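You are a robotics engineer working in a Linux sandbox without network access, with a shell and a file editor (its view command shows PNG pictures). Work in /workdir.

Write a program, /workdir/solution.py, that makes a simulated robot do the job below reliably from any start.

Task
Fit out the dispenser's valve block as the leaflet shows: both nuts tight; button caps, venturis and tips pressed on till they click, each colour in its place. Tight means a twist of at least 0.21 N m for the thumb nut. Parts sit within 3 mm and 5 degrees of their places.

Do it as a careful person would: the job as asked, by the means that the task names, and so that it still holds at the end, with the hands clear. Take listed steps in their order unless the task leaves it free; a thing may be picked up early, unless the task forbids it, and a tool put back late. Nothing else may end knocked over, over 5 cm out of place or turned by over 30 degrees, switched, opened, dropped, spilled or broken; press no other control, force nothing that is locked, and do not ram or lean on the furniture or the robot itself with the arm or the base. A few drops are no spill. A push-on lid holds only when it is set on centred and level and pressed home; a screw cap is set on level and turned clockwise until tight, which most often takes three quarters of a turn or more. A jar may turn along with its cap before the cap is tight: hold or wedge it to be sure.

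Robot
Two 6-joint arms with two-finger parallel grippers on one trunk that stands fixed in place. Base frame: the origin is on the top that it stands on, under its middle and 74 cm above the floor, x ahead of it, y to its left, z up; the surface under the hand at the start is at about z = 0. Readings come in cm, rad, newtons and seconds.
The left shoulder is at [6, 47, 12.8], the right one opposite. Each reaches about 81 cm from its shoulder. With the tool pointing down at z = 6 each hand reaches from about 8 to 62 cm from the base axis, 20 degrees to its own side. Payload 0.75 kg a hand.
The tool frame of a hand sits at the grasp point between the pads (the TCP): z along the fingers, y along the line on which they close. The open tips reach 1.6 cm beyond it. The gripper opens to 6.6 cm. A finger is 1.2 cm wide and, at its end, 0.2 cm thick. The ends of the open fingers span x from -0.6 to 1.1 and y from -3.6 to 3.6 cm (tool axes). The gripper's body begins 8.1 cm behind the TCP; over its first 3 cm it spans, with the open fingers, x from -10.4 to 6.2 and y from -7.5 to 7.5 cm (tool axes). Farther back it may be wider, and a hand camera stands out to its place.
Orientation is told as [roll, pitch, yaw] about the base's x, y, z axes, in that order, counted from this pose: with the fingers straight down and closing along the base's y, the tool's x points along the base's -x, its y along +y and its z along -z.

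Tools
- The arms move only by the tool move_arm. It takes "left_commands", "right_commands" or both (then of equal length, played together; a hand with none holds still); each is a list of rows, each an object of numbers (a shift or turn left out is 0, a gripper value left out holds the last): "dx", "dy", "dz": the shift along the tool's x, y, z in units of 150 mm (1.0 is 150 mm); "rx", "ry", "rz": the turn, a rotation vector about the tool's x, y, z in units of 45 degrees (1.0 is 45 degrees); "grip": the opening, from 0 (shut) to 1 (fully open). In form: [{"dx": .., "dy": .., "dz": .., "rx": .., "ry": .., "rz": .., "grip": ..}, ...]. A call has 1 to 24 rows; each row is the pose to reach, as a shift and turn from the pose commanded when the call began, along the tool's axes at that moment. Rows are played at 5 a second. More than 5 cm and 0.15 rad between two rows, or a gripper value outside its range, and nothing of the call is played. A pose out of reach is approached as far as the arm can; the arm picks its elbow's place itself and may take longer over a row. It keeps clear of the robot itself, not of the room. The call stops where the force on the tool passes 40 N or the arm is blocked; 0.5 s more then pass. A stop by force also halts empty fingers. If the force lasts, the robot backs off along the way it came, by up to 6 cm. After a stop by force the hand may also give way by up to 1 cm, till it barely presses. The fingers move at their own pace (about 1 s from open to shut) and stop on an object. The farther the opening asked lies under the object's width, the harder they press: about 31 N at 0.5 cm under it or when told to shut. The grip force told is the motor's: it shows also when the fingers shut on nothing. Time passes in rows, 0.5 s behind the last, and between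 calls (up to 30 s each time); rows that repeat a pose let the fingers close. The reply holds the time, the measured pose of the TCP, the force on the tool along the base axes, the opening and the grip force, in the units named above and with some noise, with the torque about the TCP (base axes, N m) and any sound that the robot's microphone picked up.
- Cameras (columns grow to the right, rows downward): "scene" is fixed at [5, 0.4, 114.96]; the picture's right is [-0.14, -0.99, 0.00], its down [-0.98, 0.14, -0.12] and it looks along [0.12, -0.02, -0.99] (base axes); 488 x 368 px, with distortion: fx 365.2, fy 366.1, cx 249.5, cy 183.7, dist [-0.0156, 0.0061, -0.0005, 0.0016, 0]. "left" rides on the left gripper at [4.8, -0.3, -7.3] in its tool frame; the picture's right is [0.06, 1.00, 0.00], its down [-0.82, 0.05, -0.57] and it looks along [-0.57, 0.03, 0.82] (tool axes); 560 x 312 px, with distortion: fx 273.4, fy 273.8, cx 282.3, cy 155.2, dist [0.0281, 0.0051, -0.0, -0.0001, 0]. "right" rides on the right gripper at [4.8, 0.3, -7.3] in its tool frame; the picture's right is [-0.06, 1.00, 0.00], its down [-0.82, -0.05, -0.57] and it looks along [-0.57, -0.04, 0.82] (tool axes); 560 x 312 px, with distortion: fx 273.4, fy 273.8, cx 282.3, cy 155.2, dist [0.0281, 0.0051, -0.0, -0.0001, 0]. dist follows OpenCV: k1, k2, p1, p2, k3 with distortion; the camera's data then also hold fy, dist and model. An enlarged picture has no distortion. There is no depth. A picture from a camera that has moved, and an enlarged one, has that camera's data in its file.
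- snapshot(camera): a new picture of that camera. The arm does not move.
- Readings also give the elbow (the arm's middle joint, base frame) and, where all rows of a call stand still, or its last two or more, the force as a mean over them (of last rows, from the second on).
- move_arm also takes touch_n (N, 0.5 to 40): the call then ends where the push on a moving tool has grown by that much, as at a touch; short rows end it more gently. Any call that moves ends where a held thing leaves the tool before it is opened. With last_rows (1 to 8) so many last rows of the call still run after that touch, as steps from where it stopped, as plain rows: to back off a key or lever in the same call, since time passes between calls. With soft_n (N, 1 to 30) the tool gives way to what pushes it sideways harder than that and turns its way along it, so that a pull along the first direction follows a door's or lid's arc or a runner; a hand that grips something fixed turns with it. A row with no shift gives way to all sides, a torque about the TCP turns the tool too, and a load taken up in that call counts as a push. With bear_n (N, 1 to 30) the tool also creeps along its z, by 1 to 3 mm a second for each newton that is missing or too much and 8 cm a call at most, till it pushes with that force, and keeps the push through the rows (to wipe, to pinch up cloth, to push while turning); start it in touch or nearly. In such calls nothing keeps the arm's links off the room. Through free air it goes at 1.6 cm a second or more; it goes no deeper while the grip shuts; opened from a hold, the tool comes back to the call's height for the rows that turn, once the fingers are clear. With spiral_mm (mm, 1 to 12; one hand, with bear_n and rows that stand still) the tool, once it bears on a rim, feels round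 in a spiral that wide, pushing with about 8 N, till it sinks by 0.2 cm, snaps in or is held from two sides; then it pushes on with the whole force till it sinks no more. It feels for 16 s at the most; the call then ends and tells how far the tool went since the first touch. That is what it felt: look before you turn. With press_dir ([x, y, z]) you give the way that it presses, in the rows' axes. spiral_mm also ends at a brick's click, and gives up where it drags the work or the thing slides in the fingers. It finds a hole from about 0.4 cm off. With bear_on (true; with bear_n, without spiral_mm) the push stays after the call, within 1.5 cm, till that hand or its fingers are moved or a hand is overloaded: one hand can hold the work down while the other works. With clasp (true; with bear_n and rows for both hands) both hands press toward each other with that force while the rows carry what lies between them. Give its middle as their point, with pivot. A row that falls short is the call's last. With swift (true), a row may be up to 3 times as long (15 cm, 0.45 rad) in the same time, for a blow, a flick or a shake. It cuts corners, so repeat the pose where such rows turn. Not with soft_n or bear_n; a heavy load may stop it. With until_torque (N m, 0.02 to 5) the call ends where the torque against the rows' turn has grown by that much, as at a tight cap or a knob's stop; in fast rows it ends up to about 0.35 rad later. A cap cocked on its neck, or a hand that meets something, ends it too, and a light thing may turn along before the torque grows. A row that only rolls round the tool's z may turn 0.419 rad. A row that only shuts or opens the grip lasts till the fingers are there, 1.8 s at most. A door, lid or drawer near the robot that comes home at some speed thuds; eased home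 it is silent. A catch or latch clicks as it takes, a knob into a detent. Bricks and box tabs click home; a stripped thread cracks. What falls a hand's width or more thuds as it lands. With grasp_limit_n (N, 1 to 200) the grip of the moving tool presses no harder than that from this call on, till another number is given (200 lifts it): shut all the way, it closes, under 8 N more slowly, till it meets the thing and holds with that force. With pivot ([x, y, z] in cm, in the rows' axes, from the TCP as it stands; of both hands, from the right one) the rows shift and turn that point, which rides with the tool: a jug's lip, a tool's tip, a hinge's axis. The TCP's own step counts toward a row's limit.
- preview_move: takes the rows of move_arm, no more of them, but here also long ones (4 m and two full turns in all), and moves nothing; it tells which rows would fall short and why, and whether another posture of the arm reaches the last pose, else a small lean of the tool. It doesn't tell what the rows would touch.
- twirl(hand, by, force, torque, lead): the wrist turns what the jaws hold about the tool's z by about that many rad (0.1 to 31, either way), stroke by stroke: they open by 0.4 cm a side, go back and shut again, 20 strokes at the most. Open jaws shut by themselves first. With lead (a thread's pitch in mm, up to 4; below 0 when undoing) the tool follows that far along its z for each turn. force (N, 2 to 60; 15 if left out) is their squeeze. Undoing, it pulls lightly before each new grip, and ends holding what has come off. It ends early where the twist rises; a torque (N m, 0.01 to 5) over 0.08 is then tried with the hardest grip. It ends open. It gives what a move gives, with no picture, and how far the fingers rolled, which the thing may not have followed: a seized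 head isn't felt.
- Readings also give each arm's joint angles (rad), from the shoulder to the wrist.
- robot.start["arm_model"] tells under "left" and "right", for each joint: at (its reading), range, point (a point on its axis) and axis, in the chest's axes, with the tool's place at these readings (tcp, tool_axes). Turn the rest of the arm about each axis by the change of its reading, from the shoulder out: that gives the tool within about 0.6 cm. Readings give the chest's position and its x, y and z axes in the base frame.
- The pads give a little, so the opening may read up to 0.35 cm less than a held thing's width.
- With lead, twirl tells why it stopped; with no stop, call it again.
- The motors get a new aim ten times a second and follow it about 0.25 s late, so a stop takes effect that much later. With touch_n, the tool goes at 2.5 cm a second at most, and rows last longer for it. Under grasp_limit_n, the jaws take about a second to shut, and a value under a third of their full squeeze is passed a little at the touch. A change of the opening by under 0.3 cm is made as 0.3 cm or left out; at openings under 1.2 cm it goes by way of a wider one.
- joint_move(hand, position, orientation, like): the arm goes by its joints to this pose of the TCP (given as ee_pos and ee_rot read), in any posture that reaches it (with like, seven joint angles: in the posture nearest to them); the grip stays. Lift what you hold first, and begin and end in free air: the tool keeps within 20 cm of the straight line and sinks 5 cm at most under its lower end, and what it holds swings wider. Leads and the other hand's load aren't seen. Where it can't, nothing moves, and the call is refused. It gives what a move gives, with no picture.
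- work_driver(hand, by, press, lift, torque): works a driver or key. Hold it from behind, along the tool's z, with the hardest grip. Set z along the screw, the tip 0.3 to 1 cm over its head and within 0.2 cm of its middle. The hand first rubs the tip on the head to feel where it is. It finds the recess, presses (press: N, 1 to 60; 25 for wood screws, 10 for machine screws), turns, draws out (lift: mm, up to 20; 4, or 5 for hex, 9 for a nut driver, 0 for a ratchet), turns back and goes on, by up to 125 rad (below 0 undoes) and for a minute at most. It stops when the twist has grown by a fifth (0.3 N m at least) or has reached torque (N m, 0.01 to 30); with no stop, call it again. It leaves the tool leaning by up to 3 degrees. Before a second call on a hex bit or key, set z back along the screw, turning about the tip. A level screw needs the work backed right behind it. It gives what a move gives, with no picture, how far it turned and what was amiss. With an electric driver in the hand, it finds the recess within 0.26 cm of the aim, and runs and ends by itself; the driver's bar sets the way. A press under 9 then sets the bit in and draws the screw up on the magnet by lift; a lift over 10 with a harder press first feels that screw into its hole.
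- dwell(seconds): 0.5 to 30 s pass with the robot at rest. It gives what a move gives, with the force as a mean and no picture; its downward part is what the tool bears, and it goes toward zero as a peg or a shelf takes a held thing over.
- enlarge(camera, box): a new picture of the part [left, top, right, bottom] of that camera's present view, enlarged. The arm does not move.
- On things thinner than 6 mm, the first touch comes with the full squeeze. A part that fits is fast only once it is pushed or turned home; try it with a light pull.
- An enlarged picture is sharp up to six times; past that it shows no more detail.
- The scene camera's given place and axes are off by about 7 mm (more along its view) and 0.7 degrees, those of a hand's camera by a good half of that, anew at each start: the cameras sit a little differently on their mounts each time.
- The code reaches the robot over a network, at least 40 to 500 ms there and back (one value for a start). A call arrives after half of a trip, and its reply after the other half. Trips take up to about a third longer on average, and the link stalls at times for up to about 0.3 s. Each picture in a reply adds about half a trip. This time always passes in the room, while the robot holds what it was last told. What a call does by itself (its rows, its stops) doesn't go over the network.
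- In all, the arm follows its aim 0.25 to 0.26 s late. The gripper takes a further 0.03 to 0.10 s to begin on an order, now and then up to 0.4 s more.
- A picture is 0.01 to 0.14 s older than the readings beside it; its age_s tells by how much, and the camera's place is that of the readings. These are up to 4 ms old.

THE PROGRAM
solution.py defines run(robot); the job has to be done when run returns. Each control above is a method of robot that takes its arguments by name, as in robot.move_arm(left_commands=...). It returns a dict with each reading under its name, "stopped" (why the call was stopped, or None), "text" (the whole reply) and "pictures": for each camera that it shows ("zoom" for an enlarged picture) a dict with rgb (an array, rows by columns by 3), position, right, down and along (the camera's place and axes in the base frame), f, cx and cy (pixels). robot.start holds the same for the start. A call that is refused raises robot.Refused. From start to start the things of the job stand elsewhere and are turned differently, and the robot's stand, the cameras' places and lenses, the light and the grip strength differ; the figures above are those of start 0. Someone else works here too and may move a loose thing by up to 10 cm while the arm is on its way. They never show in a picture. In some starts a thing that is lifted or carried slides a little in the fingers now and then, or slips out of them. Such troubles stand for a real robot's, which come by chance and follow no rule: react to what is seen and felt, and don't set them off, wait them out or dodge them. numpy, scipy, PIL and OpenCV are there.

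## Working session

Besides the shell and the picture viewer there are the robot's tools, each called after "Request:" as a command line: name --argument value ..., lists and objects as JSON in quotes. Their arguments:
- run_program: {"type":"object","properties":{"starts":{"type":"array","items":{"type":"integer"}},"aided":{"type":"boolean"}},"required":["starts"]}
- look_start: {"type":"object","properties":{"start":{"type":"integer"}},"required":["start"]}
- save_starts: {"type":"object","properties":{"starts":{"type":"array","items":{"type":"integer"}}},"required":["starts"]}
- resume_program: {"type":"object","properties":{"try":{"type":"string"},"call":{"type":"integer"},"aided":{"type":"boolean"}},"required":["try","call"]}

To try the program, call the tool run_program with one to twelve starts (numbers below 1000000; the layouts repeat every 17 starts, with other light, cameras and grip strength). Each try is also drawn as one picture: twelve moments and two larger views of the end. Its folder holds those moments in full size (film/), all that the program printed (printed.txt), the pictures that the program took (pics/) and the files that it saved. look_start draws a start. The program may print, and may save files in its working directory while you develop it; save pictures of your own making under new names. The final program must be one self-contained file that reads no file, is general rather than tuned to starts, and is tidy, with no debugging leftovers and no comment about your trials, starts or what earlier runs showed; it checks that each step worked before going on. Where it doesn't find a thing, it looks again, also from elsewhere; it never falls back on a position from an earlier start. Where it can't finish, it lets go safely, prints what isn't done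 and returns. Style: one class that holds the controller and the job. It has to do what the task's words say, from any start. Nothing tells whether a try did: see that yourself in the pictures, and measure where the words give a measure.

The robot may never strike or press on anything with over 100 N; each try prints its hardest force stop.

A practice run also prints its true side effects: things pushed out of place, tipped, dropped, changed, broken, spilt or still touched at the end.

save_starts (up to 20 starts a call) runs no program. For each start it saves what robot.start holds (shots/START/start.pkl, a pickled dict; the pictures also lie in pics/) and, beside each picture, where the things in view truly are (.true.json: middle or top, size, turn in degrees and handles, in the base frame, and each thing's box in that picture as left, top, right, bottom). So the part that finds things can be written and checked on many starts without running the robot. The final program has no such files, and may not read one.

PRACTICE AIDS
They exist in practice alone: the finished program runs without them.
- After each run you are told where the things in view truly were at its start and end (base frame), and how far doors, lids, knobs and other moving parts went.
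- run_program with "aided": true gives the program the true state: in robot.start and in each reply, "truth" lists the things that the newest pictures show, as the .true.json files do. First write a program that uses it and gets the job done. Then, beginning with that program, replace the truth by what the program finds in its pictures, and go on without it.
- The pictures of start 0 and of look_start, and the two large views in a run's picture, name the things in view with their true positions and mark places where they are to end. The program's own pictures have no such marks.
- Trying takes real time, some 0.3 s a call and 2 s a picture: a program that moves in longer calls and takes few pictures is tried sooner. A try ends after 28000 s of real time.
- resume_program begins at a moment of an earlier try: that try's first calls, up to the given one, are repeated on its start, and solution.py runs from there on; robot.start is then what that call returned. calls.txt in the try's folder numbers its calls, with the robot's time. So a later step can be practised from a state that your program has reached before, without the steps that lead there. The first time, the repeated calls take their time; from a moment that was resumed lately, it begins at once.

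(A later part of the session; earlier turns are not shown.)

```bash
cd /workdir && cat dev/parts/30_see.py dev/parts/40_find.py
```

```text
    # ---------------------------------------------------------------- seeing

    def shoot(self, hand, box=(0, 0) + PICTURE):
        """An undistorted picture, with the readings that belong to it."""
        picture = self.call('enlarge', camera=hand, box=[float(v) for v in box])['pictures']['zoom']
        shot = SimpleNamespace(hand=hand, rgb=picture['rgb'], f=picture['f'], width=self.width(hand),
                               centre=np.array([picture['cx'], picture['cy']]),
                               reading=self.joints(hand) - self.offset[hand])
        return self.develop(shot)

    def zoom(self, hand, point, times=2.0):
        """An enlarged picture round a point."""
        camera = SimpleNamespace(camera=self.tool(hand) @ self.mount[hand], **self.lens[hand])
        half = np.array(PICTURE) / 2 / times
        centre = np.clip(project(camera, [point])[0], half, PICTURE - half)
        return self.shoot(hand, np.r_[centre - half, centre + half])

    def develop(self, shot):
        """Give a picture its true camera pose and mark the pixels that the fingers leave free."""
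        shot.tool = forward(shot.hand, shot.reading + self.offset[shot.hand])
        shot.camera = shot.tool @ self.mount[shot.hand]
        shot.tone = cv2.GaussianBlur(shot.rgb.astype(np.float32), (0, 0), 0.8)
        shot.free = self.past_fingers(shot)
        return shot

    @staticmethod
    def past_fingers(shot):
        mask = np.ones(PICTURE[::-1], np.uint8)
        for side in (1, -1):
            corners = apply(shot.tool, finger(shot.width, side, np.array([1.63, -4.0, -4.8])))
            hull = cv2.convexHull(project(shot, corners).round().astype(np.int32))
            cv2.fillPoly(mask, [hull], 0)
            cv2.polylines(mask, [hull], True, 0, int(shot.f / 60) + 3)
        return mask > 0

    @staticmethod
    def edges(shot, form, frame, others=(), spacing=5):
        """The edge points of a shape that the picture should show: places, pixels and normals."""
        eye = shot.camera[:3, 3]
        local_eye = apply(inverse(frame), [eye])[0]
        local, ways = outline(form, local_eye, spacing * norm(local_eye) / shot.f)
        points = apply(frame, local)
        pixels = project(shot, points)
        seen = ((pixels > 3) & (pixels < np.subtract(PICTURE, 4))).all(1)
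        seen &= apply(inverse(shot.camera), points)[:, 2] > 2
        seen[seen] = shot.free[pixels[seen, 1].astype(int), pixels[seen, 0].astype(int)]
        for body, place in [(form, frame), *others]:
            back = inverse(place)
            seen[seen] = ~hidden(body, apply(back, points[seen]), apply(back, [eye])[0])
        along = project(shot, points[seen] + 0.01 * ways[seen] @ frame[:3, :3].T) - pixels[seen]
        normals = along[:, ::-1] * (1, -1) / (norm(along)[:, None] + 1e-12)
        return points[seen], pixels[seen], normals

    @staticmethod
    def nearest_edge(shot, pixels, normals, scale):
        """How far along each normal the likeliest edge lies, and how clear it is (0 to 1)."""
        reach = int(2 * scale) + 2
        steps = np.arange(-reach - 1, reach + 2)
        strip = 0
        for aside in (-1.5, 0, 1.5):
            at = (pixels + aside * normals[:, ::-1] * (1, -1))[:, None] + normals[:, None] * steps[:, None]
            strip = strip + cv2.remap(shot.tone, at.astype(np.float32), None, cv2.INTER_LINEAR,
                                      borderMode=cv2.BORDER_REPLICATE) / 3
        slope = norm(strip[:, 2:] - strip[:, :-2]) / (strip.mean((1, 2))[:, None] + 20)
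        before, here, after, steps = slope[:, :-2], slope[:, 1:-1], slope[:, 2:], steps[2:-2]
        merit = ((here > before) & (here >= after)) * here / (here + 0.15)
        pick = np.arange(len(slope)), (merit * np.exp(-(steps / scale) ** 2 / 2.9)).argmax(1)
        before, here, after = before[pick], here[pick], after[pick]
        offset = steps[pick[1]] + (before - after) / np.minimum(2 * (before - 2 * here + after), -1e-6)
        found = merit[pick] > 0
        return np.where(found, offset, 0), found * here ** 2 / (here ** 2 + 0.04 ** 2)

    def fit(self, shots, form, frame, spread, axes=None, scales=(5, 3.5, 2.5, 1.7, 1.2, 1), others=()):
        """Move a shape till its edges lie on those of the pictures.  `spread` tells how far it may
        shift along and turn about `axes`; the score is the share of its edges that were found."""
        axes = pose(frame[:3, 3]) if axes is None else axes
        state, prior = np.zeros(6), np.diag(1 / np.square(spread))
        result = SimpleNamespace(frame=frame, score=0.0, count=0, information=prior)
        for scale in scales:
            rows = []
            for shot in shots:
                points, pixels, normals = self.edges(shot, form, result.frame, others)
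                if len(points):
                    seen = apply(inverse(shot.camera), points)
                    pull = np.c_[normals, -(normals * seen[:, :2]).sum(1) / seen[:, 2]]
                    pull = pull * shot.f / seen[:, 2:] @ shot.camera[:3, :3].T @ axes[:3, :3]
                    lever = apply(inverse(axes), points) - state[:3]
                    rows.append(np.c_[pull, np.cross(lever, pull),
                                      np.transpose(self.nearest_edge(shot, pixels, normals, scale))])
            if sum(map(len, rows)) < 12:
                return result
            slopes, offsets, clear = np.split(np.vstack(rows), [6, 7], axis=1)
            step = np.zeros(6)
            for _ in range(6):
                misses = offsets - slopes @ step[:, None]
                weighted = slopes * clear / (1 + (2 * misses / scale) ** 2) ** 2 / scale ** 2
                information = weighted.T @ slopes + prior
                step = np.linalg.solve(information, weighted.T @ offsets[:, 0] - prior @ state)
            state = twist(pose(state[:3] + step[:3], step[3:]) @ pose(turn=state[3:]))
            result = SimpleNamespace(frame=axes @ pose(state[:3], state[3:]) @ inverse(axes) @ frame,
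                                     score=np.mean(clear * (np.abs(misses) < scale)),
                                     count=len(slopes), information=information)
        return result

    @staticmethod
    def from_above(shot, image, corner, size, cell, height):
        """Lay a picture onto a level grid (rows along y, columns along x); unseen cells are 0."""
        grid = pose((*corner, height)) @ np.diag([cell, cell, 1, 1])
        lens = np.array([[shot.f, 0, shot.centre[0]], [0, shot.f, shot.centre[1]], [0, 0, 1]])
        warp = lens @ (inverse(shot.camera) @ grid)[:3, [0, 1, 3]]
        flat = cv2.warpPerspective(np.float32(image), warp, size,
                                   flags=cv2.INTER_LINEAR | cv2.WARP_INVERSE_MAP)
        columns, rows = np.meshgrid(np.arange(size[0]), np.arange(size[1]))
        flat[warp[2, 0] * columns + warp[2, 1] * rows + warp[2, 2] < 2] = 0
        return flat

    def search(self, shots, form, guess, level, span, turns=(0,), rises=(0,)):
        """Likely poses of a large shape, up to `span` from a guess, by the run of its edges."""
        cell, half = 0.15, 150
        slack = int(span / cell)
        corner, size = guess[:2, 3] - (half + slack) * cell, (2 * (half + slack),) * 2
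        field, views = 0, 0
        for shot in shots:
            tone = self.from_above(shot, np.log(shot.tone + 20), corner, size, cell, level)
            free = self.from_above(shot, shot.free, corner, size, cell, level)
            free = (cv2.erode(free, np.ones((5, 5))) > 0.99)[..., None]
            gx, gy = (cv2.Sobel(tone, cv2.CV_32F, *order) / 4 for order in ((1, 0), (0, 1)))
            xx, xy, yy = (cv2.transform(a * b, np.ones((1, 3))) for a, b in ((gx, gx), (gx, gy), (gy, gy)))
            field = field + np.dstack([xx - yy, 2 * xy]) * free / (xx + yy + 0.08 ** 2)[..., None]
            views = views + free
        field = cv2.GaussianBlur(np.float32(field / np.maximum(views, 1)), (0, 0), 1.5)
        eye, found = shots[0].camera[:3, 3] if len(shots) == 1 else guess[:3, 3] + (0, 0, 1000), []
        for turn, rise in itertools.product(turns, rises):
            frame = lifted(guess, rise) @ spin(2, turn)
            local_eye = apply(inverse(frame), [eye])[0]
            local, ways = outline(form, local_eye, 0.4)
            seen = ~hidden(form, local, local_eye)
            flat = [eye[:2] + (points - eye)[:, :2] * (level - eye[2]) / (points - eye)[:, 2:]
                    for points in (apply(frame, local[seen] + k * ways[seen]) for k in (0, 0.01))]
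            angle = 2 * np.arctan2(*(flat[1] - flat[0]).T[::-1])
            cells = np.clip(((flat[0] - guess[:2, 3]) / cell).round().astype(int) + half, 0, 2 * half - 1)
            pattern = np.zeros((2 * half, 2 * half, 2), np.float32)
            pattern[cells[:, 1], cells[:, 0]] = -np.c_[np.cos(angle), np.sin(angle)]
            match = cv2.matchTemplate(field, pattern, cv2.TM_CCORR)
            for _ in range(3):
                _, best, _, at = cv2.minMaxLoc(match)
                found.append((best, pose((*(np.array(at) - slack) * cell, 0)) @ frame))
                cv2.circle(match, at, int(2 / cell), 0, -1)
        return [frame for _, frame in sorted(found, key=lambda item: -item[0])]

    # ---------------------------------------------------------------- calibration

    def find_block(self, shot, guess, span, turns=(0,), rises=(0,), tries=2):
        """The block's pose as this picture alone gives it."""
        guesses = self.search([shot], BLOCK, guess, BLOCK_HEIGHT + 1, span, turns, rises)[:tries]
        fits = [self.fit([shot], BLOCK, frame, (3, 3, 3, 0.1, 0.1, 0.1), scales=(6, 4, 3, 2, 1.5, 1, 1))
                for frame in guesses]
        return max(fits, key=lambda found: (found.score - 0.5) * found.count)

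    def note(self, shot, found):
        """Keep a sighting of the block: its pose in the camera's frame and how sure that is."""
        lever = np.eye(6)
        lever[:3, 3:] = np.cross(np.eye(3), shot.camera[:3, 3] - found.frame[:3, 3]).T
        doubt = lever @ np.linalg.inv(found.information) @ lever.T * 2
        doubt += np.diag(np.square([0.03, 0.03, 0.03, 0.001, 0.001, 0.001]))
        self.sightings.append((shot.hand, shot.reading, inverse(found.frame) @ shot.camera,
                               np.linalg.inv(np.linalg.cholesky(doubt))))

    def calibrate(self):
        """Joint offsets, camera mounts and the block's pose that explain all sightings best."""
        def unpack(x):
            return (pose((x[0], x[1], x[2]), (0, 0, x[3])), dict(zip(SIDE, x[4:16].reshape(2, 6))),
                    {hand: self.given[hand] @ pose(*part)
                     for hand, part in zip(SIDE, x[16:].reshape(2, 2, 3))})

        def misses(x):
            block, offset, mount = unpack(x)
            out = [(x - usual) / spread]
            for hand in {sighting[0] for sighting in self.sightings}:
                readings, seen, whiten = map(np.array, zip(*[
                    sighting[1:] for sighting in self.sightings if sighting[0] == hand]))
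                seen, meant = block @ seen, forward(hand, readings + offset[hand]) @ mount[hand]
                miss = np.c_[(meant - seen)[:, :3, 3], twist(meant @ inverse(seen))[:, 3:]]
                miss = np.einsum('nij,nj->ni', whiten, miss)
                out.append((miss / (1 + (norm(miss)[:, None] / 6) ** 2) ** 0.25).ravel())
            return np.concatenate(out)

        usual = np.r_[self.block[:2, 3], BLOCK_HEIGHT, twist(self.block)[5], np.zeros(24)]
        spread = np.r_[50, 50, 0.1, 1, [0.012, 0.012, 0.012, 0.04, 0.04, 0.04] * 2,
                       [0.4, 0.4, 0.4, 0.007, 0.007, 0.007] * 2]
        self.block, self.offset, self.mount = unpack(least_squares(misses, usual, x_scale=spread).x)

    def sight_block(self, hand, tool, guess, *search, least=0.65):
        """Look for the block from a tool pose, and learn from what shows."""
        if tool is None or not self.travel(hand, tool, exact=True):
            return None
        shot = self.shoot(hand)
        found = self.find_block(shot, guess, *search)
        return (shot, found) if found.score > least and found.count > 200 else None

    def locate_block(self):
        """Look over the middle of the table till the block shows."""
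        for hand, place in (('right', (26, 0)), ('right', (18, -6)), ('left', (24, 8)),
                            ('right', (34, -10)), ('left', (34, 12))):
            self.make_way(hand)
            tool = self.vantage(hand, np.array([*place, 4.0]), 32, lengthwise=(0, 1, 0))
            seen = self.sight_block(hand, tool, pose((*place, BLOCK_HEIGHT)), 18,
                                    np.arange(-0.42, 0.43, 0.06), (-1.2, 0, 1.2), 8)
            if seen:
                self.block = pose((*seen[1].frame[:2, 3], BLOCK_HEIGHT), (0, 0, twist(seen[1].frame)[5]))
                return True
        return False

    def learn(self, hand):
        """Look at the block from many sides, to learn where it is and how this arm truly stands."""
        side, count = SIDE[hand], 0
        self.make_way(hand)
        views = ((0, 31, 0, None), (0, 33, 0.2, 0), (4, 22, 0.25, -0.4), (6, 19, 0.3, -1), (6, 17, 0.4, -2),
                 (2, 18, 0.7, -1.4), (-4, 19, 0.6, -1.3), (8, 17, 0.7, -0.3), (9, 17, 0.4, 0.7),
                 (9, 18, 0.3, 2.0), (10, 17, 0.5, 3.1), (9, 15, 0.05, 0.5))
        for along, distance, slant, bearing in views:
            if count and distance > 30:
                continue
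            middle = apply(self.block, [(-2, along * side, 1)])[0]
            tool = self.vantage(hand, middle, distance, slant, bearing and bearing * side,
                                None if count else self.block[:3, 1])
            search = (((9, (-0.06, 0, 0.06), (-1.2, 0, 1.2), 8), (3, (-0.05, 0, 0.05), (-0.7, 0.7), 3), (2,))
                      [min(count, 1) + (count > 4)])
            seen = self.sight_block(hand, tool, self.block, *search)
            if seen:
                self.note(*seen)
                self.calibrate()
                self.balance(self.develop(seen[0]))
                count += 1
        return count >= 6

    def sweep(self, hand, cells):
        """Pictures from above that between them show these points of the table."""
        shots, left = [], np.ones(len(cells), bool)
        near = norm(cells[:, None] - cells[None]) < 11
        self.make_way(hand)
        while left.any():
            way = norm(cells - self.tool(hand)[:3, 3])
            best = np.argmax(np.where(left, (near & left).sum(1) - 0.25 * way, -np.inf))
            tool = self.vantage(hand, cells[near[best] & left].mean(0), 32, 0.1)
            left[best] = False
            if tool is not None and self.travel(hand, tool, True, OPEN):
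                shots.append(self.shoot(hand))
                left &= ~self.shows(shots[-1], cells)
            else:
                left &= ~near[best]
        return shots

    def shows(self, shot, points):
        """Which of these points lie well inside a picture, seen steeply and past the block."""
        eye = shot.camera[:3, 3]
        inside = cv2.erode(shot.free.astype(np.uint8), np.ones((31, 31)), borderValue=0)
        column, row = cell_of(project(shot, points))
        steep = norm((points - eye)[:, :2]) < 1.0 * eye[2]
        local = apply(inverse(self.block), np.vstack([points, eye]))
        return (inside[row, column] > 0) & steep & ~hidden(BLOCK, local[:-1], local[-1])

    def make_way(self, hand):
        """Take the other arm to its own side."""
        other = OTHER[hand]
        if norm(self.tool(other)[:3, 3] - PARK[other][:3, 3]) > 3:
            self.travel(other, PARK[other])

    # ---------------------------------------------------------------- finding the parts

    def balance(self, shot):
        """Take the block's top as grey, for this camera's colours."""
        spots = [(x, y, 0) for x in (-8, -5.3, -1.6, 4.4) for y in (-13, -6.6, 0, 6.6, 13)]
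        column, row = cell_of(project(shot, apply(self.block, spots)))
        samples = shot.tone[row, column]
        self.greys[shot.hand] += list(samples[shot.free[row, column] & (samples.max(1) < 245)])

    @staticmethod
    def covered(shot, solids):
        """The pixels that these obstacles take up."""
        groups = []
        for body in solids:
            points = np.maximum(surface(body), (-np.inf, -np.inf, 0))
            groups.append(project(shot, points[apply(inverse(shot.camera), points)[:, 2] > 1]))
        return fill(np.zeros(PICTURE[::-1], np.uint8), groups) > 0

    def sort_pixels(self, shot):
        """Mark the pixels that look onto the table or a board, and those of each colour."""
        grey = np.median([sample / sample.mean() for sample in self.greys[shot.hand]], 0)
        hue, saturation, value = cv2.split(cv2.cvtColor(np.float32(shot.tone / grey), cv2.COLOR_RGB2HSV))
        boards = [crate(frame, BOARD_BODY) for frame in self.boards]
        wood = self.covered(shot, [solid(lifted(body.frame, body.half[2]), body.half * (1, 1, 0))
                                   for body in boards])
        shot.open = shot.free & ~self.covered(shot, self.scenery())
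        table = shot.open & ~self.covered(shot, boards)
        ratio = np.ones_like(shot.tone)
        for region in (table, shot.open & wood):
            if region.sum() > 50:
                usual = np.median(shot.tone[region], 0) + 1
                like = np.float32(region & (np.abs(np.log((shot.tone + 1) / usual)).max(2) < 0.35))
                window = (int(6 * shot.f / shot.camera[2, 3]),) * 2
                ground = ((cv2.blur(shot.tone * like[..., None], window) + 0.05 * usual)
                          / (cv2.blur(like, window)[..., None] + 0.05))
                ratio[region] = (shot.tone / ground)[region]
        warmth = np.clip(ratio[..., 0] / (ratio[..., 2] + 1e-3), 1, 1.3)
        shot.plain = table | shot.open & wood
        shot.masks, scale = {}, shot.f / shot.camera[2, 3]
        near_wood = cv2.dilate(np.uint8(self.covered(shot, boards)), disc(0.35 * scale)) > 0
        for colour, (centre, spread, least, most) in HUES.items():
            off = np.abs((hue - centre + 180) % 360 - 180)
            core = (off < spread) & (saturation > least) & (saturation <= most) & (value * saturation > 12)
            rim = (off < spread + 5) & (saturation > (0.4 if colour == 'blue' else 0.6 * least))
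            rim &= ~(near_wood & (np.abs(hue - 32) < 14)) & (value * saturation > 10)
            core = cv2.morphologyEx(np.uint8(core), cv2.MORPH_OPEN, disc(0.12 * scale))
            shot.masks[colour] = (core | cv2.dilate(core, disc(0.5 * scale)) & rim) > 0
        shot.masks['rings'] = (np.abs((hue + 180) % 360 - 183) < 16) & (saturation > 0.2)
        shot.masks['pale'] = (ratio.max(2) > 1.2) & (saturation < 0.24) & (ratio.min(2) > 0.9)
        shot.masks['black'] = (np.where(wood, ratio[..., 0], ratio[..., 2] / warmth ** 1.5) < 0.5) & (
            value * saturation < 0.3 * value + 5)

    def evidence(self, shot, colour):
        """1 where a part of this colour shows, -1 where none does, 0 where none could."""
        if not hasattr(shot, 'masks'):
            self.sort_pixels(shot)
            shot.evidence = {}
        if colour not in shot.evidence:
            scale = shot.f / shot.camera[2, 3]
            mask = np.uint8(shot.masks[colour] & (shot.open if colour in HUES else shot.plain))
            mask = cv2.morphologyEx(mask, cv2.MORPH_OPEN, disc(0.08 * scale))
            if colour == 'black':
                mask |= cv2.dilate(mask, disc(1.1 * scale)) & shot.masks['rings'] & shot.plain
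            mask = cv2.morphologyEx(mask, cv2.MORPH_CLOSE, disc(0.2 * scale))
            for contour in cv2.findContours(mask, cv2.RETR_LIST, cv2.CHAIN_APPROX_SIMPLE)[0]:
                if cv2.contourArea(contour) < 9 * scale ** 2:
                    cv2.fillPoly(mask, [contour], 1)
            shot.evidence[colour] = np.float32(np.where(mask, 1, -1.0 * shot.plain))
        return shot.evidence[colour]

    def match(self, shot, part, frame, reach):
        """Slide a part's silhouette over the evidence by up to `reach` pixels.  Gives its pose, how
        well the picture agrees with it (up to 1), and the share of it that could show."""
        groups = hulls(shot, FACES[part.kind], frame)
        size = np.ptp(groups.reshape(-1, 2), axis=0)
        if size.max() > 600:
            return frame, 0.0, 0.0
        border = 0.12 * size.min() + 2
        low = np.floor(groups.min((0, 1)) - border - 1).astype(int)
        width, height = (size + 2 * border + 4).astype(int)
        inside = fill(np.zeros((height, width), np.uint8), groups - low)
        around = cv2.dilate(inside, disc(border)) - inside
        move = np.float32([[1, 0, reach - low[0]], [0, 1, reach - low[1]]])
        patch = cv2.warpAffine(self.evidence(shot, part.colour), move, (width + 2 * reach, height + 2 * reach))
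        gain = cv2.matchTemplate(patch, np.float32(inside) - 0.3 * np.float32(around), cv2.TM_CCORR)
        column, row = cv2.minMaxLoc(gain)[3]
        patch = patch[row:row + height, column:column + width]
        hit, miss = ((patch == sign)[inside > 0].sum() for sign in (1, -1))
        spill, shown = (patch == 1)[around > 0].sum(), (hit + miss) / (inside.sum() + 1)
        centre = middle(part.kind, frame)
        pixel = project(shot, [centre])[0] + (column - reach, row - reach)
        frame = pose(on_level(shot, pixel, centre[2]) - centre) @ frame
        return frame, hit / (hit + miss + spill + 1) * self.marked(shot, part.kind, frame), shown

    @staticmethod
    def marked(shot, kind, frame):
        """1 if a venturi's red rings or a nut's brass bush show where they should, down to 0.5."""
        if kind not in MARKS:
            return 1.0
        angle = np.arange(16) * np.pi / 8
        points = np.vstack([np.c_[r * np.cos(angle), r * np.sin(angle), z + 0 * angle] for r, z in MARKS[kind]])
        points = points[~hidden(FORMS[kind], points, apply(inverse(frame), [shot.camera[:3, 3]])[0])]
        column, row = cell_of(project(shot, apply(frame, points)))
        red, _, blue = shot.tone[row, column][shot.free[row, column]].T
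        return 0.5 + min(np.mean(red > 1.3 * blue + 8), 0.5) if len(red) > 3 else 0.75

    def levels(self, place, doubt=0.7):
        """The heights of what may lie under a place."""
        gap = gaps(np.r_[place[:2], -0.5], [crate(frame, np.multiply(BOARD_BODY, (1, 1, 0)) + [[0, 0, -9], [0, 0, 9]])
                                            for frame in self.boards])
        return [0.0] * bool(gap > -doubt) + [BOARD_BODY[1][2]] * bool(gap < doubt)

    def explain(self, shot, part, pixel, reach):
        """The resting poses in which a part might explain a blob, each with its merit."""
        found = []
        for level in (0.0, BOARD_BODY[1][2]):
            place = on_level(shot, pixel, level + 1) - (0, 0, 1)
            if level in self.levels(place, 1.2):
                for tilt, likelihood in zip((0, np.pi / 2, np.pi), STANCES[part.kind]):
                    for heading in np.arange(24 if tilt == np.pi / 2 else likelihood > 0) * np.pi / 12:
                        frame = resting(part.kind, place, tilt, heading)
                        frame, agreement, shown = self.match(shot, part, frame, reach)
                        found.append((agreement * likelihood * shown ** 0.3, frame))
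        return found

    def spot(self, shot, near=None, within=5.0):
        """The loose parts that a picture shows, if asked only those near a place."""
        found = []
        for colour in dict.fromkeys(sum(COLOURS.values(), [])):
            _, _, stats, centres = cv2.connectedComponentsWithStats(np.uint8(self.evidence(shot, colour) > 0))
            for (*_, width, height, area), pixel in zip(stats[1:], centres[1:]):
                place = on_level(shot, pixel, 1.0)
                ray = place - shot.camera[:3, 3]
                scale = shot.f / (ray @ shot.camera[:3, 2])
                if (not 1.0 < area / scale ** 2 < 45 or norm(ray[:2]) > -1.6 * ray[2] or not self.on_bench(place)
                        or near is not None and norm((place - near)[:2]) > within):
                    continue
                reach = int(max(0.6 * scale, (max(width, height) - 4 * scale) / 2))
                parts = [Part(kind, colour) for kind in COLOURS if colour in COLOURS[kind]]
                for part in parts:
                    part.merit, part.frame = max(self.explain(shot, part, pixel, reach),
                                                 key=lambda item: item[0], default=(0, None))
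                found.append(max(parts, key=lambda part: part.merit))
        return [part for part in found if part.merit > 0.55]

    def on_bench(self, place):
        x, y, _ = apply(inverse(self.block), [place])[0]
        return place[0] > -4 and x < BENCH[0] and abs(y) < BENCH[1]

    def gather(self, shots):
        """The loose parts that these pictures agree on, the surest first."""
        found = [part for shot in shots for part in self.spot(shot)]
        for part in found:
            votes = np.array([self.match(shot, part, part.frame, 3)[1:] for shot in shots
                              if norm((shot.camera - part.frame)[:2, 3]) < 1.6 * shot.camera[2, 3]] + [(0, 0)])
            part.merit = (votes[:, 0] @ votes[:, 1] ** 2 + 0.1 * part.merit) / (votes[:, 1] @ votes[:, 1] + 0.2)
            part.merit *= STANCES[part.kind][1 - round(part.frame[2, 2])]
        kept = []
        for part in sorted(found, key=lambda part: -part.merit):
            others = [body for other in kept for body in other.solids()]
            if part.merit > 0.45 and gaps(part.middle, others) > 0.6 * RADIUS[part.kind]:
                kept.append(part)
        return kept

    def find_large(self, shots, form, place, level):
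        """The pose of a board, the plate or the leaflet, looked for round a place beside the block."""
        guess = self.block @ pose(np.subtract(place, (0, 0, BLOCK_HEIGHT)))
        shots = [shot for shot in shots if self.shows(shot, apply(guess, np.outer((-12, 0, 12), (0, 1, 0)))).any()]
        guesses = self.search(shots, form, guess, level, 12, np.arange(-0.4, 0.41, 0.04))[:4] if shots else []
        fits = [self.fit(shots, form, frame, (2, 2, 0.05, 0.003, 0.003, 0.1), scales=(5, 3.5, 2.5, 2))
                for frame in guesses]
        best = max(fits, key=lambda found: found.score, default=None)
        return best.frame if best and best.score > 0.7 and best.count > 80 else None

    def table_cells(self, hand):
        """Points all over this arm's half of the bench."""
        cells = np.array([(x, y * SIDE[hand], 1.0) for x in np.arange(0, 67, 3) for y in np.arange(0, 62, 3)])
        easel = crate(self.block, ((24, -20, -5), (60, 20, 0)))
        return cells[(gaps(cells, self.scenery() + [easel]) > 0.5) & [self.on_bench(cell) for cell in cells]]

    def survey(self):
        """Look all over the bench, for the things that stand on it and for the loose parts."""
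        shots = [shot for hand in ('left', 'right') for shot in self.sweep(hand, self.table_cells(hand))]
        boards = [self.find_large(shots, BOARD, (5.6, 32.4 * side, 0), BOARD_BODY[1][2]) for side in (1, -1)]
        self.boards = [frame for frame in boards if frame is not None]
        self.leaflet = self.find_large(shots, LEAFLET, (23, 0, 0), 0)
        self.rests = self.find_large(shots, PLATE, (13.5, 0, REST_HEIGHT), REST_HEIGHT + PLATE_BODY[1][2])
        self.plate = Plate(self.rests)
        self.parts = self.gather(shots)
```

```bash
cd /workdir && cat dev/parts/50_plan.py dev/parts/60_hands.py dev/parts/90_tail.py dev/tools.py tmp/d1.py tmp/pl.py; cat runs/016_start15/log.txt | cut -c1-220 | head -120
```

```text
    # ---------------------------------------------------------------- planning

    def seat(self, kind, index):
        """The pose of a part when it is in its place."""
        if kind == 'nut':
            return self.block @ pose((*STUDS[index], STUD[1][1] + PLATE_BODY[1][2]))
        if kind == 'cap':
            return self.block @ pose((0, COLUMNS[index], STEM[3][1]))
        x, _, _, top = SOCKETS[kind]
        return self.block @ pose((x, COLUMNS[index], top - SHANKS[kind]))

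    def ease(self, hand, part, frames, holds, spans, solids, slack):
        """For each pose of a part and each grip: the cost and the best tool pose, of all turns about
        the part's axis.  The fingers stand `slack` wider than the part."""
        tools = np.array(frames)[:, None, None] @ spin(2, np.radians(np.arange(0, 360, 15))) @ holds[:, None]
        lean, skew = np.arccos(np.clip(-tools[..., 2, 2], -1, 1)), np.abs(tools[..., 2, 1])
        cost = np.where((lean < 0.93) & (skew < 0.4), lean ** 2 + 4 * skew ** 2, np.inf)
        able = np.isfinite(cost)
        cost[able] += self.strain(hand, tools[able]) + self.strain(hand, lifted(tools[able], 1.5))
        cost += (np.abs(holds[:, 2, 1]) > 0.5)[:, None] * 1.0
        for span in np.unique(spans):
            able = np.isfinite(cost) & (spans == span)[:, None]
            width = min(span + slack, OPEN)
            cost[able] += np.where(self.room(tools[able], width, solids, most=0.2) > 0.06, 0, np.inf)
            able &= np.isfinite(cost)
            cost[able] += 8 * (0.7 - self.room(lifted(tools[able], 0.6), width, solids, most=0.7)) ** 2
        turning = np.abs(backward(hand, tools[np.isfinite(cost)]) - self.joints(hand))
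        cost[np.isfinite(cost)] += 0.05 * turning.max(1, initial=0)
        best = cost.argmin(2)[..., None]
        return np.take_along_axis(cost, best, 2)[..., 0], np.take_along_axis(tools, best[..., None, None], 2)[:, :, 0]

    def free_places(self, solids, towards):
        """A few places on the table with much room round them, on the way to a point."""
        cells = np.array([(x, y, 0.6) for x in np.arange(12, 54, 2) for y in np.arange(-36, 37, 2)])
        merit = gaps(cells, solids, 7.0) - 0.04 * norm(cells - towards)
        places = []
        while len(places) < 5 and merit.max() > 1.5:
            places.append(cells[merit.argmax()] * (1, 1, 0))
            merit[norm(cells - places[-1]) < 10] = 0
        return places

    def plan(self, part, seat):
        """The next move of a part: to its seat, or to a place on the table from which that is easier."""
        holds, spans = grips(part.kind)
        solids = self.obstacles(part)
        fitting = np.where(holds[:, 2, 2] < (-0.999 if part.kind == 'nut' else -0.75), 0, np.inf)
        start, end = {}, {}
        for hand in SIDE:
            wide, narrow = (self.ease(hand, part, [part.frame], holds, spans, solids, slack) for slack in SLACKS)
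            tight = narrow[0][0] + 0.5 < wide[0][0]
            start[hand] = (np.where(tight, narrow[0][0] + 0.5, wide[0][0]),
                           np.where(tight[:, None, None], narrow[1][0], wide[1][0]), np.where(tight, *SLACKS[::-1]))
            cost, tools = self.ease(hand, part, [seat], holds, spans, solids, SLACKS[1])
            end[hand] = cost[0] + fitting + 0.5 * np.arccos(-holds[:, 2, 2].clip(-1, 1)) ** 2, tools[0]

        def move(hand, k, cost, frame, tool):
            return SimpleNamespace(hand=hand, cost=cost, hold=holds[k], span=spans[k], take=start[hand][1][k],
                                   opening=min(spans[k] + start[hand][2][k], OPEN), goal=frame, put=tool)

        moves = []
        for hand in SIDE:
            cost = start[hand][0] + end[hand][0]
            moves.append(move(hand, cost.argmin(), cost.min(), seat, end[hand][1][cost.argmin()]))
        if min(option.cost for option in moves) > DETOUR + min(end[hand][0].min() for hand in SIDE) + 0.7:
            ways = [(0, 0)] + [(np.pi / 2, k * np.pi / 4) for k in range(8) if part.frame[2, 2] < 0.7]
            places = self.free_places(solids, seat[:3, 3])
            frames = [resting(part.kind, place, *way) for way in ways for place in places]
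            stops = {hand: self.ease(hand, part, frames, holds, spans, solids, SLACKS[0]) for hand in SIDE}
            onward = np.full(len(frames), 30.0)
            for _ in range(3):
                after = {hand: np.minimum(end[hand][0], DETOUR + (stops[hand][0] + onward[:, None]).min(0))
                         for hand in SIDE}
                onward = np.minimum.reduce([onward] + [(stops[hand][0] + after[hand]).min(1) for hand in SIDE])
            for hand in SIDE:
                cost = DETOUR + start[hand][0] + stops[hand][0] + onward[:, None]
                place, k = np.unravel_index(cost.argmin(), cost.shape)
                moves.append(move(hand, k, cost.min(), frames[place], stops[hand][1][place, k]))
        best = min(moves, key=lambda option: option.cost)
        return best if np.isfinite(best.cost) else None

    # ---------------------------------------------------------------- handling

    def settle(self, shots, part, frame):
        """Refine the pose of a part that rests on something."""
        return self.fit(shots, FORMS[part.kind], frame, (0.5, 0.5, 0.06, 0.01, 0.01, 0.2),
                        pose(middle(part.kind, frame)), (8, 6, 4, 3, 2, 1.5), self.occluders())

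    def occluders(self, block=True):
        out = [(BLOCK, self.block)] * block + [(BOARD, frame) for frame in self.boards]
        out += [(PLATE, self.plate.frame)] * (self.plate.frame is not None)
        return out + [(FORMS[part.kind], part.frame) for part in self.parts if not part.loose]

    def in_hand(self, hand, shots):
        """Refine how the held part sits between the fingers."""
        part, tool = self.held[hand], shots[0].tool
        found = self.fit(shots, FORMS[part.kind], tool @ part.in_hand, (0.3, 0.1, 0.3, 0.02, 0.15, 0.02),
                         tool @ pose((PAD_X, 0, HOLDS[part.kind][1])), (12, 8, 6, 4, 3, 2, 1.5))
        part.in_hand = inverse(tool) @ found.frame
        return found

    @staticmethod
    def aligned(tool, in_hand, goal):
        """The tool pose next to this one that puts a round part on its goal."""
        part = tool @ in_hand
        turn = Rotation.align_vectors([goal[:3, 2]], [part[:3, 2]])[0].as_rotvec()
        return pose(goal[:3, 3], turn) @ pose(-part[:3, 3]) @ tool

    def block_here(self, shot):
        """The block's pose as this picture shows it."""
        part = self.held[shot.hand]
        others = self.occluders(False) + ([(FORMS[part.kind], shot.tool @ part.in_hand)] if part else [])
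        return self.fit([shot], BLOCK, self.block, (0.2, 0.2, 0.1, 0.004, 0.004, 0.004), pose(shot.tool[:3, 3]),
                        (6, 4, 3, 2, 1.5, 1), others)


def run(robot):
    Fitter(robot).work()
import sys,pickle,glob,time,json
sys.path.insert(0,'/workdir/dev')
from sol import *
np.set_printoptions(linewidth=200,suppress=True,precision=3)
def sheet(ims,cols,name='/workdir/tmp/a.png',size=None,labels=None):
    size=size or (ims[0].shape[1],ims[0].shape[0]); ims=[cv2.resize(np.ascontiguousarray(i),size,interpolation=cv2.INTER_AREA if i.shape[1]>size[0] else cv2.INTER_CUBIC) for i in ims]
    for k,i in enumerate(ims):
        if labels: cv2.putText(i,str(labels[k]),(3,14),0,0.45,(0,0,0),3); cv2.putText(i,str(labels[k]),(3,14),0,0.45,(255,255,0),1)
    ims+=[ims[0]*0]*(-len(ims)%cols)
    cv2.imwrite(name,np.vstack([np.hstack(ims[i:i+cols]) for i in range(0,len(ims),cols)])[...,::-1])
def load(p): return pickle.load(open(sorted(glob.glob('/workdir/runs/'+p))[-1],'rb'))
def bare(offset=None,mount=None):
    s=Fitter.__new__(Fitter); s.offset=offset or {h:np.zeros(6) for h in SIDE}; s.mount=mount; s.sightings=[]; s.parts=[]; s.fixtures=[]; return s
def overlay(shot,items,z=1,mask=True):
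    im=cv2.resize(shot.rgb,None,fx=z,fy=z,interpolation=cv2.INTER_CUBIC).copy()
    if mask: cv2.drawContours(im,[((c+.5)*z).astype(int) for c in cv2.findContours(shot.free.astype(np.uint8),cv2.RETR_LIST,cv2.CHAIN_APPROX_NONE)[0]],-1,(255,0,255),1)
    for form,T in items:
        for u in Fitter.edges(shot,form,T)[1]:
            u=((u+.5)*z-.5).round().astype(int); im[u[1]:u[1]+1+(z>1),u[0]:u[0]+1+(z>1)]=(0,255,0)
    return im
def revive(p):
    d=load(p); s=Fitter.__new__(Fitter); s.__dict__.update(vars(d)); return s
def mosaic(s,shots,level=0,corner=(-10,-75),size=(475,750),cell=0.2):
    best=np.zeros(size[::-1]); out=np.zeros(size[::-1]+(3,),np.uint8); X,Y=np.meshgrid(np.arange(size[0])*cell+corner[0],np.arange(size[1])*cell+corner[1])
    for sh in shots:
        s.develop(sh); e=sh.camera[:3,3]; w=(s.from_above(sh,sh.free,corner,size,cell,level)>0.99)*e[2]/np.sqrt((X-e[0])**2+(Y-e[1])**2+e[2]**2)
        m=w>best; best[m]=w[m]; out[m]=s.from_above(sh,sh.rgb,corner,size,cell,level)[m]
    return np.ascontiguousarray(out.transpose(1,0,2)[::-1,::-1])
def crop(sh,u,r): return cv2.getRectSubPix(sh.rgb,(2*r,2*r),tuple(map(float,u)))
def closeups(sts=(0,2,3,6,7,11,15)):
    C={}
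    for st in sts:
        s=revive(f'014_start{st}/D.pkl')
        for sh in s.shots:
            if isinstance(sh.tag,tuple) and sh.f>400:
                s.develop(sh); C.setdefault(sh.tag[0],[]).append((st,sh,project(sh,sh.tag[1][None])[0]))
    return C
def parfit(s,make,par,items,free,scales=(4,3,2,1.5,1,1),spread=(1,1,.5,.05,.05,.05),verbose=True):
    """items: list of [shots, frame, others]; joint GN over shared params and per-item poses."""
    par=dict(par)
    for sc in scales:
        form=make(par); H=np.eye(len(free))*4; g=np.zeros(len(free)); scs=[]
        for it in items:
            f=s.fit(it[0],form,it[1],spread,scales=(sc,sc),others=it[2]); it[1]=f.frame; scs.append(f.score); rows=[]
            for sh in it[0]:
                P,U,N=s.edges(sh,form,f.frame,it[2])
                if not len(P): continue
                eye=apply(inverse(f.frame),[sh.camera[:3,3]])[0]; step=5*norm(eye)/sh.f
                L=apply(f.frame,outline(form,eye,step)[0]); idx=np.argmin(norm(P[:,None]-L[None]),1)
                cols=[]
                for k in free:
                    L2=outline(make({**par,k:par[k]+1e-6}),eye,step)[0]
                    if len(L2)!=len(L): cols.append(0*idx); continue
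                    cols.append(((project(sh,apply(f.frame,L2)[idx])-U)*N).sum(1)/1e-6)
                for j in range(6):
                    d=np.zeros(6); d[j]=1e-6; A=pose(f.frame[:3,3]); cols.append(((project(sh,apply(A@pose(d[:3],d[3:])@inverse(A),P))-U)*N).sum(1)/1e-6)
                o,w=s.nearest_edge(sh,U,N,sc); rows.append(np.c_[np.transpose(cols),o,w/(1+(o/sc)**2)**2])
            if not rows: continue
            R=np.vstack(rows); J,o,w=R[:,:-2],R[:,-2],R[:,-1]; A=J.T@(J*w[:,None]); b=J.T@(w*o); n=len(free)
            K=A[:n,n:]@np.linalg.inv(A[n:,n:]+np.diag(1/np.square(spread))); H+=A[:n,:n]-K@A[n:,:n]; g+=b[:n]-K@b[n:]
        for k,d in zip(free,np.linalg.solve(H,g)): par[k]+=float(d)
    if verbose: print({k:round(v,3) for k,v in par.items()},'score',np.round(np.percentile(scs,[0,50,100]),2))
    return par
def recal(s):
    s.sightings=[]
    for sh in s.shots:
        if sh.tag=='cal':
            s.develop(sh); f=s.fit([sh],BLOCK,s.block,(3,3,3,.1,.1,.1),scales=(3,2,1.5,1,1))
            if f.score>.65: s.note(sh,f)
    s.calibrate()
    for sh in s.shots: s.develop(sh)
    return s
import sys; sys.path.insert(0,'/workdir/dev')
from tools import *
def get(st):
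    s=Fitter.__new__(Fitter); s.__dict__.update(vars(pickle.load(open(f'/workdir/tmp/S{st}.pkl','rb')))); s.greys={h:[] for h in SIDE}; s.boards=[s.out['bl'],s.out['br']]
    s.leaflet=s.out['lf']; s.rests=s.out['pl']; s.plate=Plate(s.rests); s.parts=[]
    for sh in s.shots:
        s.develop(sh)
        if sh.tag=='cal': s.balance(sh)
    return s
if __name__=='__main__':
  for st in map(int,sys.argv[1:]):
    s=get(st); t0=time.time(); F=s.gather([sh for sh in s.shots if sh.tag=='survey'])
    tr={}
    for sh in s.shots:
        if sh.tag=='survey':
            for t in sh.truth: tr[(t['name'],*np.round(t['centre'][:2]))]=t
    tr=[t for t in tr.values() if 'plate' not in t['name']]
    print('start',st,round(time.time()-t0,1),'s',len(F))
    used=set(); out=[]
    for t in sorted(tr,key=lambda t:t['name']):
        m=[k for k,p in enumerate(F) if norm(p.middle[:2]-t['centre'][:2])<2.0]; used|=set(m)
        out.append(t['name'].split()[-1][:3]+str(t['tilt'])+'='+' '.join(f"{F[k].kind[0]}{F[k].colour[:2]}{np.degrees(np.arccos(F[k].frame[2,2])):.0f}:{F[k].merit:.2f}" for k in m)+('' if m else str(t['centre'])))
    print('  ',' '.join(out))
    print('  extra',' | '.join(f"{p.kind} {p.colour} {np.round(p.middle)} {p.merit:.2f}" for k,p in enumerate(F) if k not in used))
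    s.parts=F; s.shots=[]; s.log=[]; pickle.dump(s,open(f'/workdir/tmp/W{st}.pkl','wb'))
import sys; sys.path.insert(0,'/workdir/dev')
from tools import *
for st in map(int,sys.argv[1:]):
    s=pickle.load(open(f'tmp/W{st}.pkl','rb')); t0=time.time(); out=[]
    for kind in ('strainer','nut','cap','venturi','tip'):
        if kind=='nut': s.plate.frame=s.block@pose((1.3,0,2.88))
        for i,col in enumerate(COLOURS[kind]):
            C=[p for p in s.parts if p.loose and p.kind==kind and p.colour==col]
            if not C: out.append(f'{kind} missing'); continue
            p=C[0]; seat=s.seat(kind,i); txt=f'{kind[:3]}{i}{np.round(p.middle[:2]).astype(int).tolist()}'
            for n in range(4):
                m=s.plan(p,seat)
                if m is None: txt+=' NONE'; break
                txt+=f" {m.hand[0]}{np.degrees(np.arccos(-m.take[2,2])):.0f}/{np.degrees(np.arccos(-m.put[2,2])):.0f}{'E' if m.span!=2*RADIUS[kind] else ''}:{m.cost:.1f}"; p.frame=m.goal
                if m.goal is seat: break
            p.loose=False; p.frame=seat; out.append(txt)
    print(st,round(time.time()-t0,1),twist(s.block)[:2].round(),' | '.join(out))
[112 217] PLAN strainer left 0.1 [0. 0.] [32.95  8.57  4.06] [0. 0. 1.]
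[119 229] look strainer [(np.float64(0.96), array([0., 0., 1.]))] 0.96 [-0.11  0.18  0.16] [-0.11  0.07  0.01]
[120 232] nudge [ 0.01  0.06 -0.01] [ 1.26  0.91 -1.76  0.77  3.24  2.42] [0. 0. 0. 0. 0. 0.]
[122 233] gripped 2.18 29.1 [-0.1, 0.1, 0.6]
[126 239] in hand 0.92 134 [ 0.04  0.06 -0.02] [-0.09 -0.22 -0.  ] w 2.18
[126 239] block 0.72 340 [0.01 0.   0.01] [0.02 0.09 0.11]
[127 241] nudge [-0.    0.03  0.06] [-2.07  2.08 -1.14  5.17 -0.31 -1.84] [0. 0. 0. 0. 0. 0.]
[128 242] nudge [ 0.1   0.02 -0.12] [ 4.51 -3.46  1.4  -5.11  0.8   4.66] [-1.04  1.04 -0.57  2.   -0.15 -0.92]
[129 244] nudge [-0.01  0.06  0.06] [-0.21  2.75 -2.57  1.39  0.37 -0.89] [ 0.96 -0.69  0.13  0.    0.25  1.08]
[130 245] nudge [0.01 0.05 0.18] [-0.23  2.69  1.71  1.98 -4.66 -1.07] [ 0.86  0.69 -1.16  0.69  0.43  0.64]
[131 247] nudge [ 0.03 -0.   -0.06] [ 0.39 -2.33  1.63  0.22 -0.71  1.01] [ 0.74  2.03 -0.3   1.69 -1.57  0.1 ]
[133 247] in hand 0.92 134 [ 0.   -0.   -0.01] [ 0.03 -0.05  0.  ] w 2.18
[133 247] block again [ 0.02 -0.01  0.  ]
[134 249] z 1.2 [ 0.03 -0.03  1.4 ] [-0.04  0.1 ] [-2.0, 2.2, 1.1] 2.18
[135 251] z 0.7 [-0.04  0.01  0.64] [ 0.19 -0.01] [-1.2, 2.6, -0.8] 2.18
[136 253] z 0.2 [0.06 0.04 0.17] [ 0.07 -0.12] [0.5, -1.6, -0.2] 2.18
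[137 254] F 5 [0.08 0.01 0.16] [-0.04 -0.01] [2.1, -0.4, 7.3] 2.18
[139 254] in hand 0.93 134 [-0.01  0.    0.02] [-0.   -0.29  0.  ] w 2.18
[140 255] relaxed [ 0.07 -0.01  0.19] [-0.21 -0.01] [0.5, -1.6, 0.7] 2.18
[143 258] seated [ 0.06 -0.03  0.13] 0.96
[143 258] PLAN cap right 0.1 [0. 0.] [30.37 -4.65  7.9 ] [0. 0. 1.]
[147 266] look cap [(np.float64(0.97), array([0., 0., 1.]))] 0.77 [ 0.05 -0.12  0.04] [-0.2  -0.32  0.02]
[148 268] nudge [-0.02 -0.03  0.04] [ 0.72  2.28 -1.92 -0.44  0.95 -2.82] [0. 0. 0. 0. 0. 0.]
[150 270] gripped 2.45 29.0 [-0.4, 0.3, 0.3]
[154 275] in hand 0.91 113 [ 0.04  0.   -0.06] [ 0.14  0.01 -0.  ] w 2.45
[154 275] block 0.79 486 [ 0.  0. -0.] [-0.02 -0.1  -0.04]
[155 277] nudge [-0.01  0.03  0.12] [-1.29  0.66  2.85  1.97 -2.55 -0.07] [0. 0. 0. 0. 0. 0.]
[156 279] nudge [-0.04 -0.02 -0.11] [-0.8  -0.18 -3.54  0.73  2.8  -2.43] [-0.64  0.33  1.42  0.98 -1.27 -0.04]
[157 280] nudge [0.02 0.06 0.13] [-1.09 -0.8   5.62  2.01 -3.89 -2.87] [-1.05  0.24 -0.34  1.35  0.13 -1.25]
[158 282] nudge [ 0.06  0.03 -0.02] [-0.07  2.19 -4.15  1.83  7.37 -1.87] [-1.59 -0.16  1.66  2.36 -1.82 -2.69]
[159 283] nudge [-0.09 -0.   -0.14] [ 0.25 -3.    0.2  -4.22 -1.84  4.59] [-1.63  0.93 -0.34  3.27  0.18 -3.62]
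[160 284] nudge [0.09 0.03 0.06] [ 0.04  0.9   0.72  2.85  2.02 -3.92] [-1.5  -0.57 -0.25  1.27 -0.74 -1.62]
[163 286] in hand 0.92 113 [ 0.   -0.   -0.01] [-0.04  0.06  0.  ] w 2.45
[163 286] block again [-0.   -0.01  0.03]
[164 288] z 0.6 [-0.01  0.02  0.54] [0.01 0.04] [-0.9, -0.9, -0.7] 2.45
[165 290] z 0.1 [-0.02  0.02  0.12] [-0.05 -0.13] [0.1, -0.4, 0.0] 2.45
[166 291] F 8 [-0.02  0.01  0.1 ] [-0.05 -0.13] [1.2, 3.0, 7.3] 2.45
[167 292] TEXT move_arm None right joints allow a turn about the tool's z of: [1.92, -4.014] / heard: snap
[167 292] F 16 [-0.02 -0.    0.08] [-0.05 -0.13] [1.3, 1.9, 11.0] 2.45
[168 294] F 24 [ 0.01 -0.   -0.01] [-0.05 -0.13] [2.1, 3.7, 17.9] 2.45
[169 295] F 32 [ 0.01 -0.01 -0.02] [-0.05 -0.13] [1.1, 1.9, 20.4] 2.45
[170 296] F 40 [-0.06 -0.   -0.55] [0.24 0.37] [2.3, 7.6, 21.5] 2.4
[172 296] in hand 0.65 107 [-0.01 -0.01 -0.22] [  0.4  -12.5    0.07] w 2.4
[173 297] relaxed [ 0.14 -0.02 -0.31] [-12.17   0.55] [2.5, 4.4, -7.4] 2.39
[176 300] seated [0.   0.01 0.13] 0.64
[176 300] PLAN tip right 1.7 [52.5 37.5] [23.44 -4.7   4.09] [0. 0. 1.]
[180 308] look tip [] 0.87 [-0.05  0.12  0.11] [ 0.06  0.05 -1.99]
[181 311] nudge [-0.02  0.01  0.07] [ 0.37 -2.36  4.21 -2.75 -6.46  1.26] [-1.48 -0.12  0.11  2.7   0.27 -3.58]
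[183 312] gripped 1.36 28.9 [1.8, 0.7, -0.4]
[188 323] in hand 0.88 46 [ 0.11  0.03 -0.29] [-0.22  0.87 -0.16] w 1.36
[188 323] block 0.74 253 [ 0.03  0.   -0.01] [-0.01  0.04 -0.09]
[189 325] nudge [-0.11  0.03  0.07] [-1.93  1.47  0.29  0.36 -1.92  2.18] [-1.48 -0.12  0.11  2.7   0.27 -3.58]
[190 327] nudge [0.05 0.05 0.05] [ 0.77  0.    0.69 -3.36  0.84  0.47] [-2.45  0.61  0.26  2.87 -0.69 -2.49]
[191 328] nudge [0.03 0.01 0.01] [ 0.34 -0.16  0.25 -0.81  0.6  -0.81] [-2.06  0.62  0.6   1.19 -0.27 -2.26]
[193 328] in hand 0.94 46 [ 0.05 -0.01 -0.03] [0.43 1.36 0.31] w 1.36
[193 328] block again [ 0.02 -0.02  0.  ]
[194 330] z 0.7 [0.02 0.06 1.11] [ 0.8  -1.59] [-0.3, -3.1, 4.5] 1.36
[195 332] z 0.2 [0.04 0.07 0.97] [ 0.93 -1.75] [-0.9, -4.9, 5.0] 1.36
[196 334] F 8 [0.03 0.05 0.72] [ 0.75 -1.37] [-0.7, -1.7, 8.0] 1.36
[197 335] TEXT move_arm None right joints allow a turn about the tool's z of: [1.222, -4.712] / heard: snap
[197 335] F 16 [0.03 0.04 0.2 ] [ 0.61 -1.18] [1.7, 4.6, 9.2] 1.36
[198 336] F 24 [0.02 0.04 0.2 ] [ 0.79 -1.19] [0.2, 3.3, 15.6] 1.36
[199 337] F 32 [0.02 0.04 0.18] [ 0.71 -1.21] [1.3, 2.0, 24.5] 1.36
[200 338] F 40 [0.02 0.   0.14] [ 0.68 -1.1 ] [2.5, 4.6, 24.4] 1.36
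[202 338] in hand 0.93 47 [-0.03  0.01 -0.18] [-0.29 -3.94 -0.23] w 1.36
[203 340] relaxed [ 0.1  -0.21  0.3 ] [-0.66  2.49] [0.5, 3.1, -4.8] 1.36
[206 343] seated [-0.    0.01  0.06] 0.9
[206 343] PLAN venturi left 1.7 [52.5 37.5] [26.69  1.92  4.08] [0. 0. 1.]
[210 352] look venturi [] 0.24 [ 0.08 -0.18  0.01] [-0.01 -0.   -0.17]
[211 355] nudge [ 0.03 -0.04 -0.01] [-0.57 -1.61  1.57 -1.28 -1.08 -0.53] [ 0.74  2.03 -0.3   1.69 -1.57  0.1 ]
[213 356] gripped 2.16 29.0 [-1.7, 0.5, -0.1]
[218 365] in hand 0.9 131 [ 0.01  0.02 -0.37] [ 0.33 -1.48  0.26] w 2.15
[218 365] block 0.69 490 [ 0.03 -0.02 -0.01] [ 0.08 -0.13 -0.1 ]
[219 367] nudge [-0.07 -0.04 -0.02] [-1.58 -3.14  4.4  -0.75 -3.24 -4.56] [ 0.74  2.03 -0.3   1.69 -1.57  0.1 ]
[220 368] nudge [ 0.03 -0.08 -0.13] [ 0.28 -2.07 -0.24 -1.05  4.37  3.43] [-0.05  0.46  1.7   1.31 -3.19 -1.9 ]
[221 370] nudge [ 0.01 -0.02 -0.07] [ 0.48 -2.17  0.85 -1.44  0.34  2.17] [ 0.09 -0.57  1.58  0.79 -1.19 -0.19]
[223 370] in hand 0.82 138 [ 0.03  0.01 -0.01] [-0.25  0.44 -0.21] w 2.15
[223 370] block again [ 0.   -0.01  0.02]
[224 372] z 1.2 [-0.09  0.05  1.04] [ 0.43 -0.42] [-2.3, 1.6, -2.4] 2.15
[225 374] z 0.7 [-0.05  0.04  0.5 ] [ 0.5 -0.5] [-1.6, 2.7, -2.6] 2.15
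[226 375] z 0.2 [-0.03  0.01  0.44] [ 0.28 -0.18] [-1.6, 2.7, 0.4] 2.15
[227 377] F 8 [-0.04 -0.01  0.42] [ 0.28 -0.27] [1.4, -0.9, 7.1] 2.15
[228 378] F 16 [-0.04 -0.01  0.39] [ 0.16 -0.23] [1.3, -2.0, 12.8] 2.15
[229 379] TEXT move_arm None left joints allow a turn about the tool's z of: [4.014, -2.094] / heard: snap
[229 379] F 24 [-0.01  0.03  0.29] [ 0.17 -0.32] [0.3, -0.5, 17.9] 2.15
[230 380] F 32 [-0.01  0.04  0.26] [ 0.11 -0.41] [-0.4, 1.5, 21.6] 2.15
[231 381] F 40 [0.01 0.01 0.19] [-0.06 -0.28] [2.2, -1.3, 31.8] 2.15
[233 381] in hand 0.83 135 [-0.07 -0.01 -0.06] [-0.09 -1.   -0.06] w 2.15
[234 383] relaxed [0.15 0.01 0.22] [-1.   -0.38] [-1.0, 2.4, -2.6] 2.14
[237 386] seated [ 0.12 -0.06  0.32] 0.66
```

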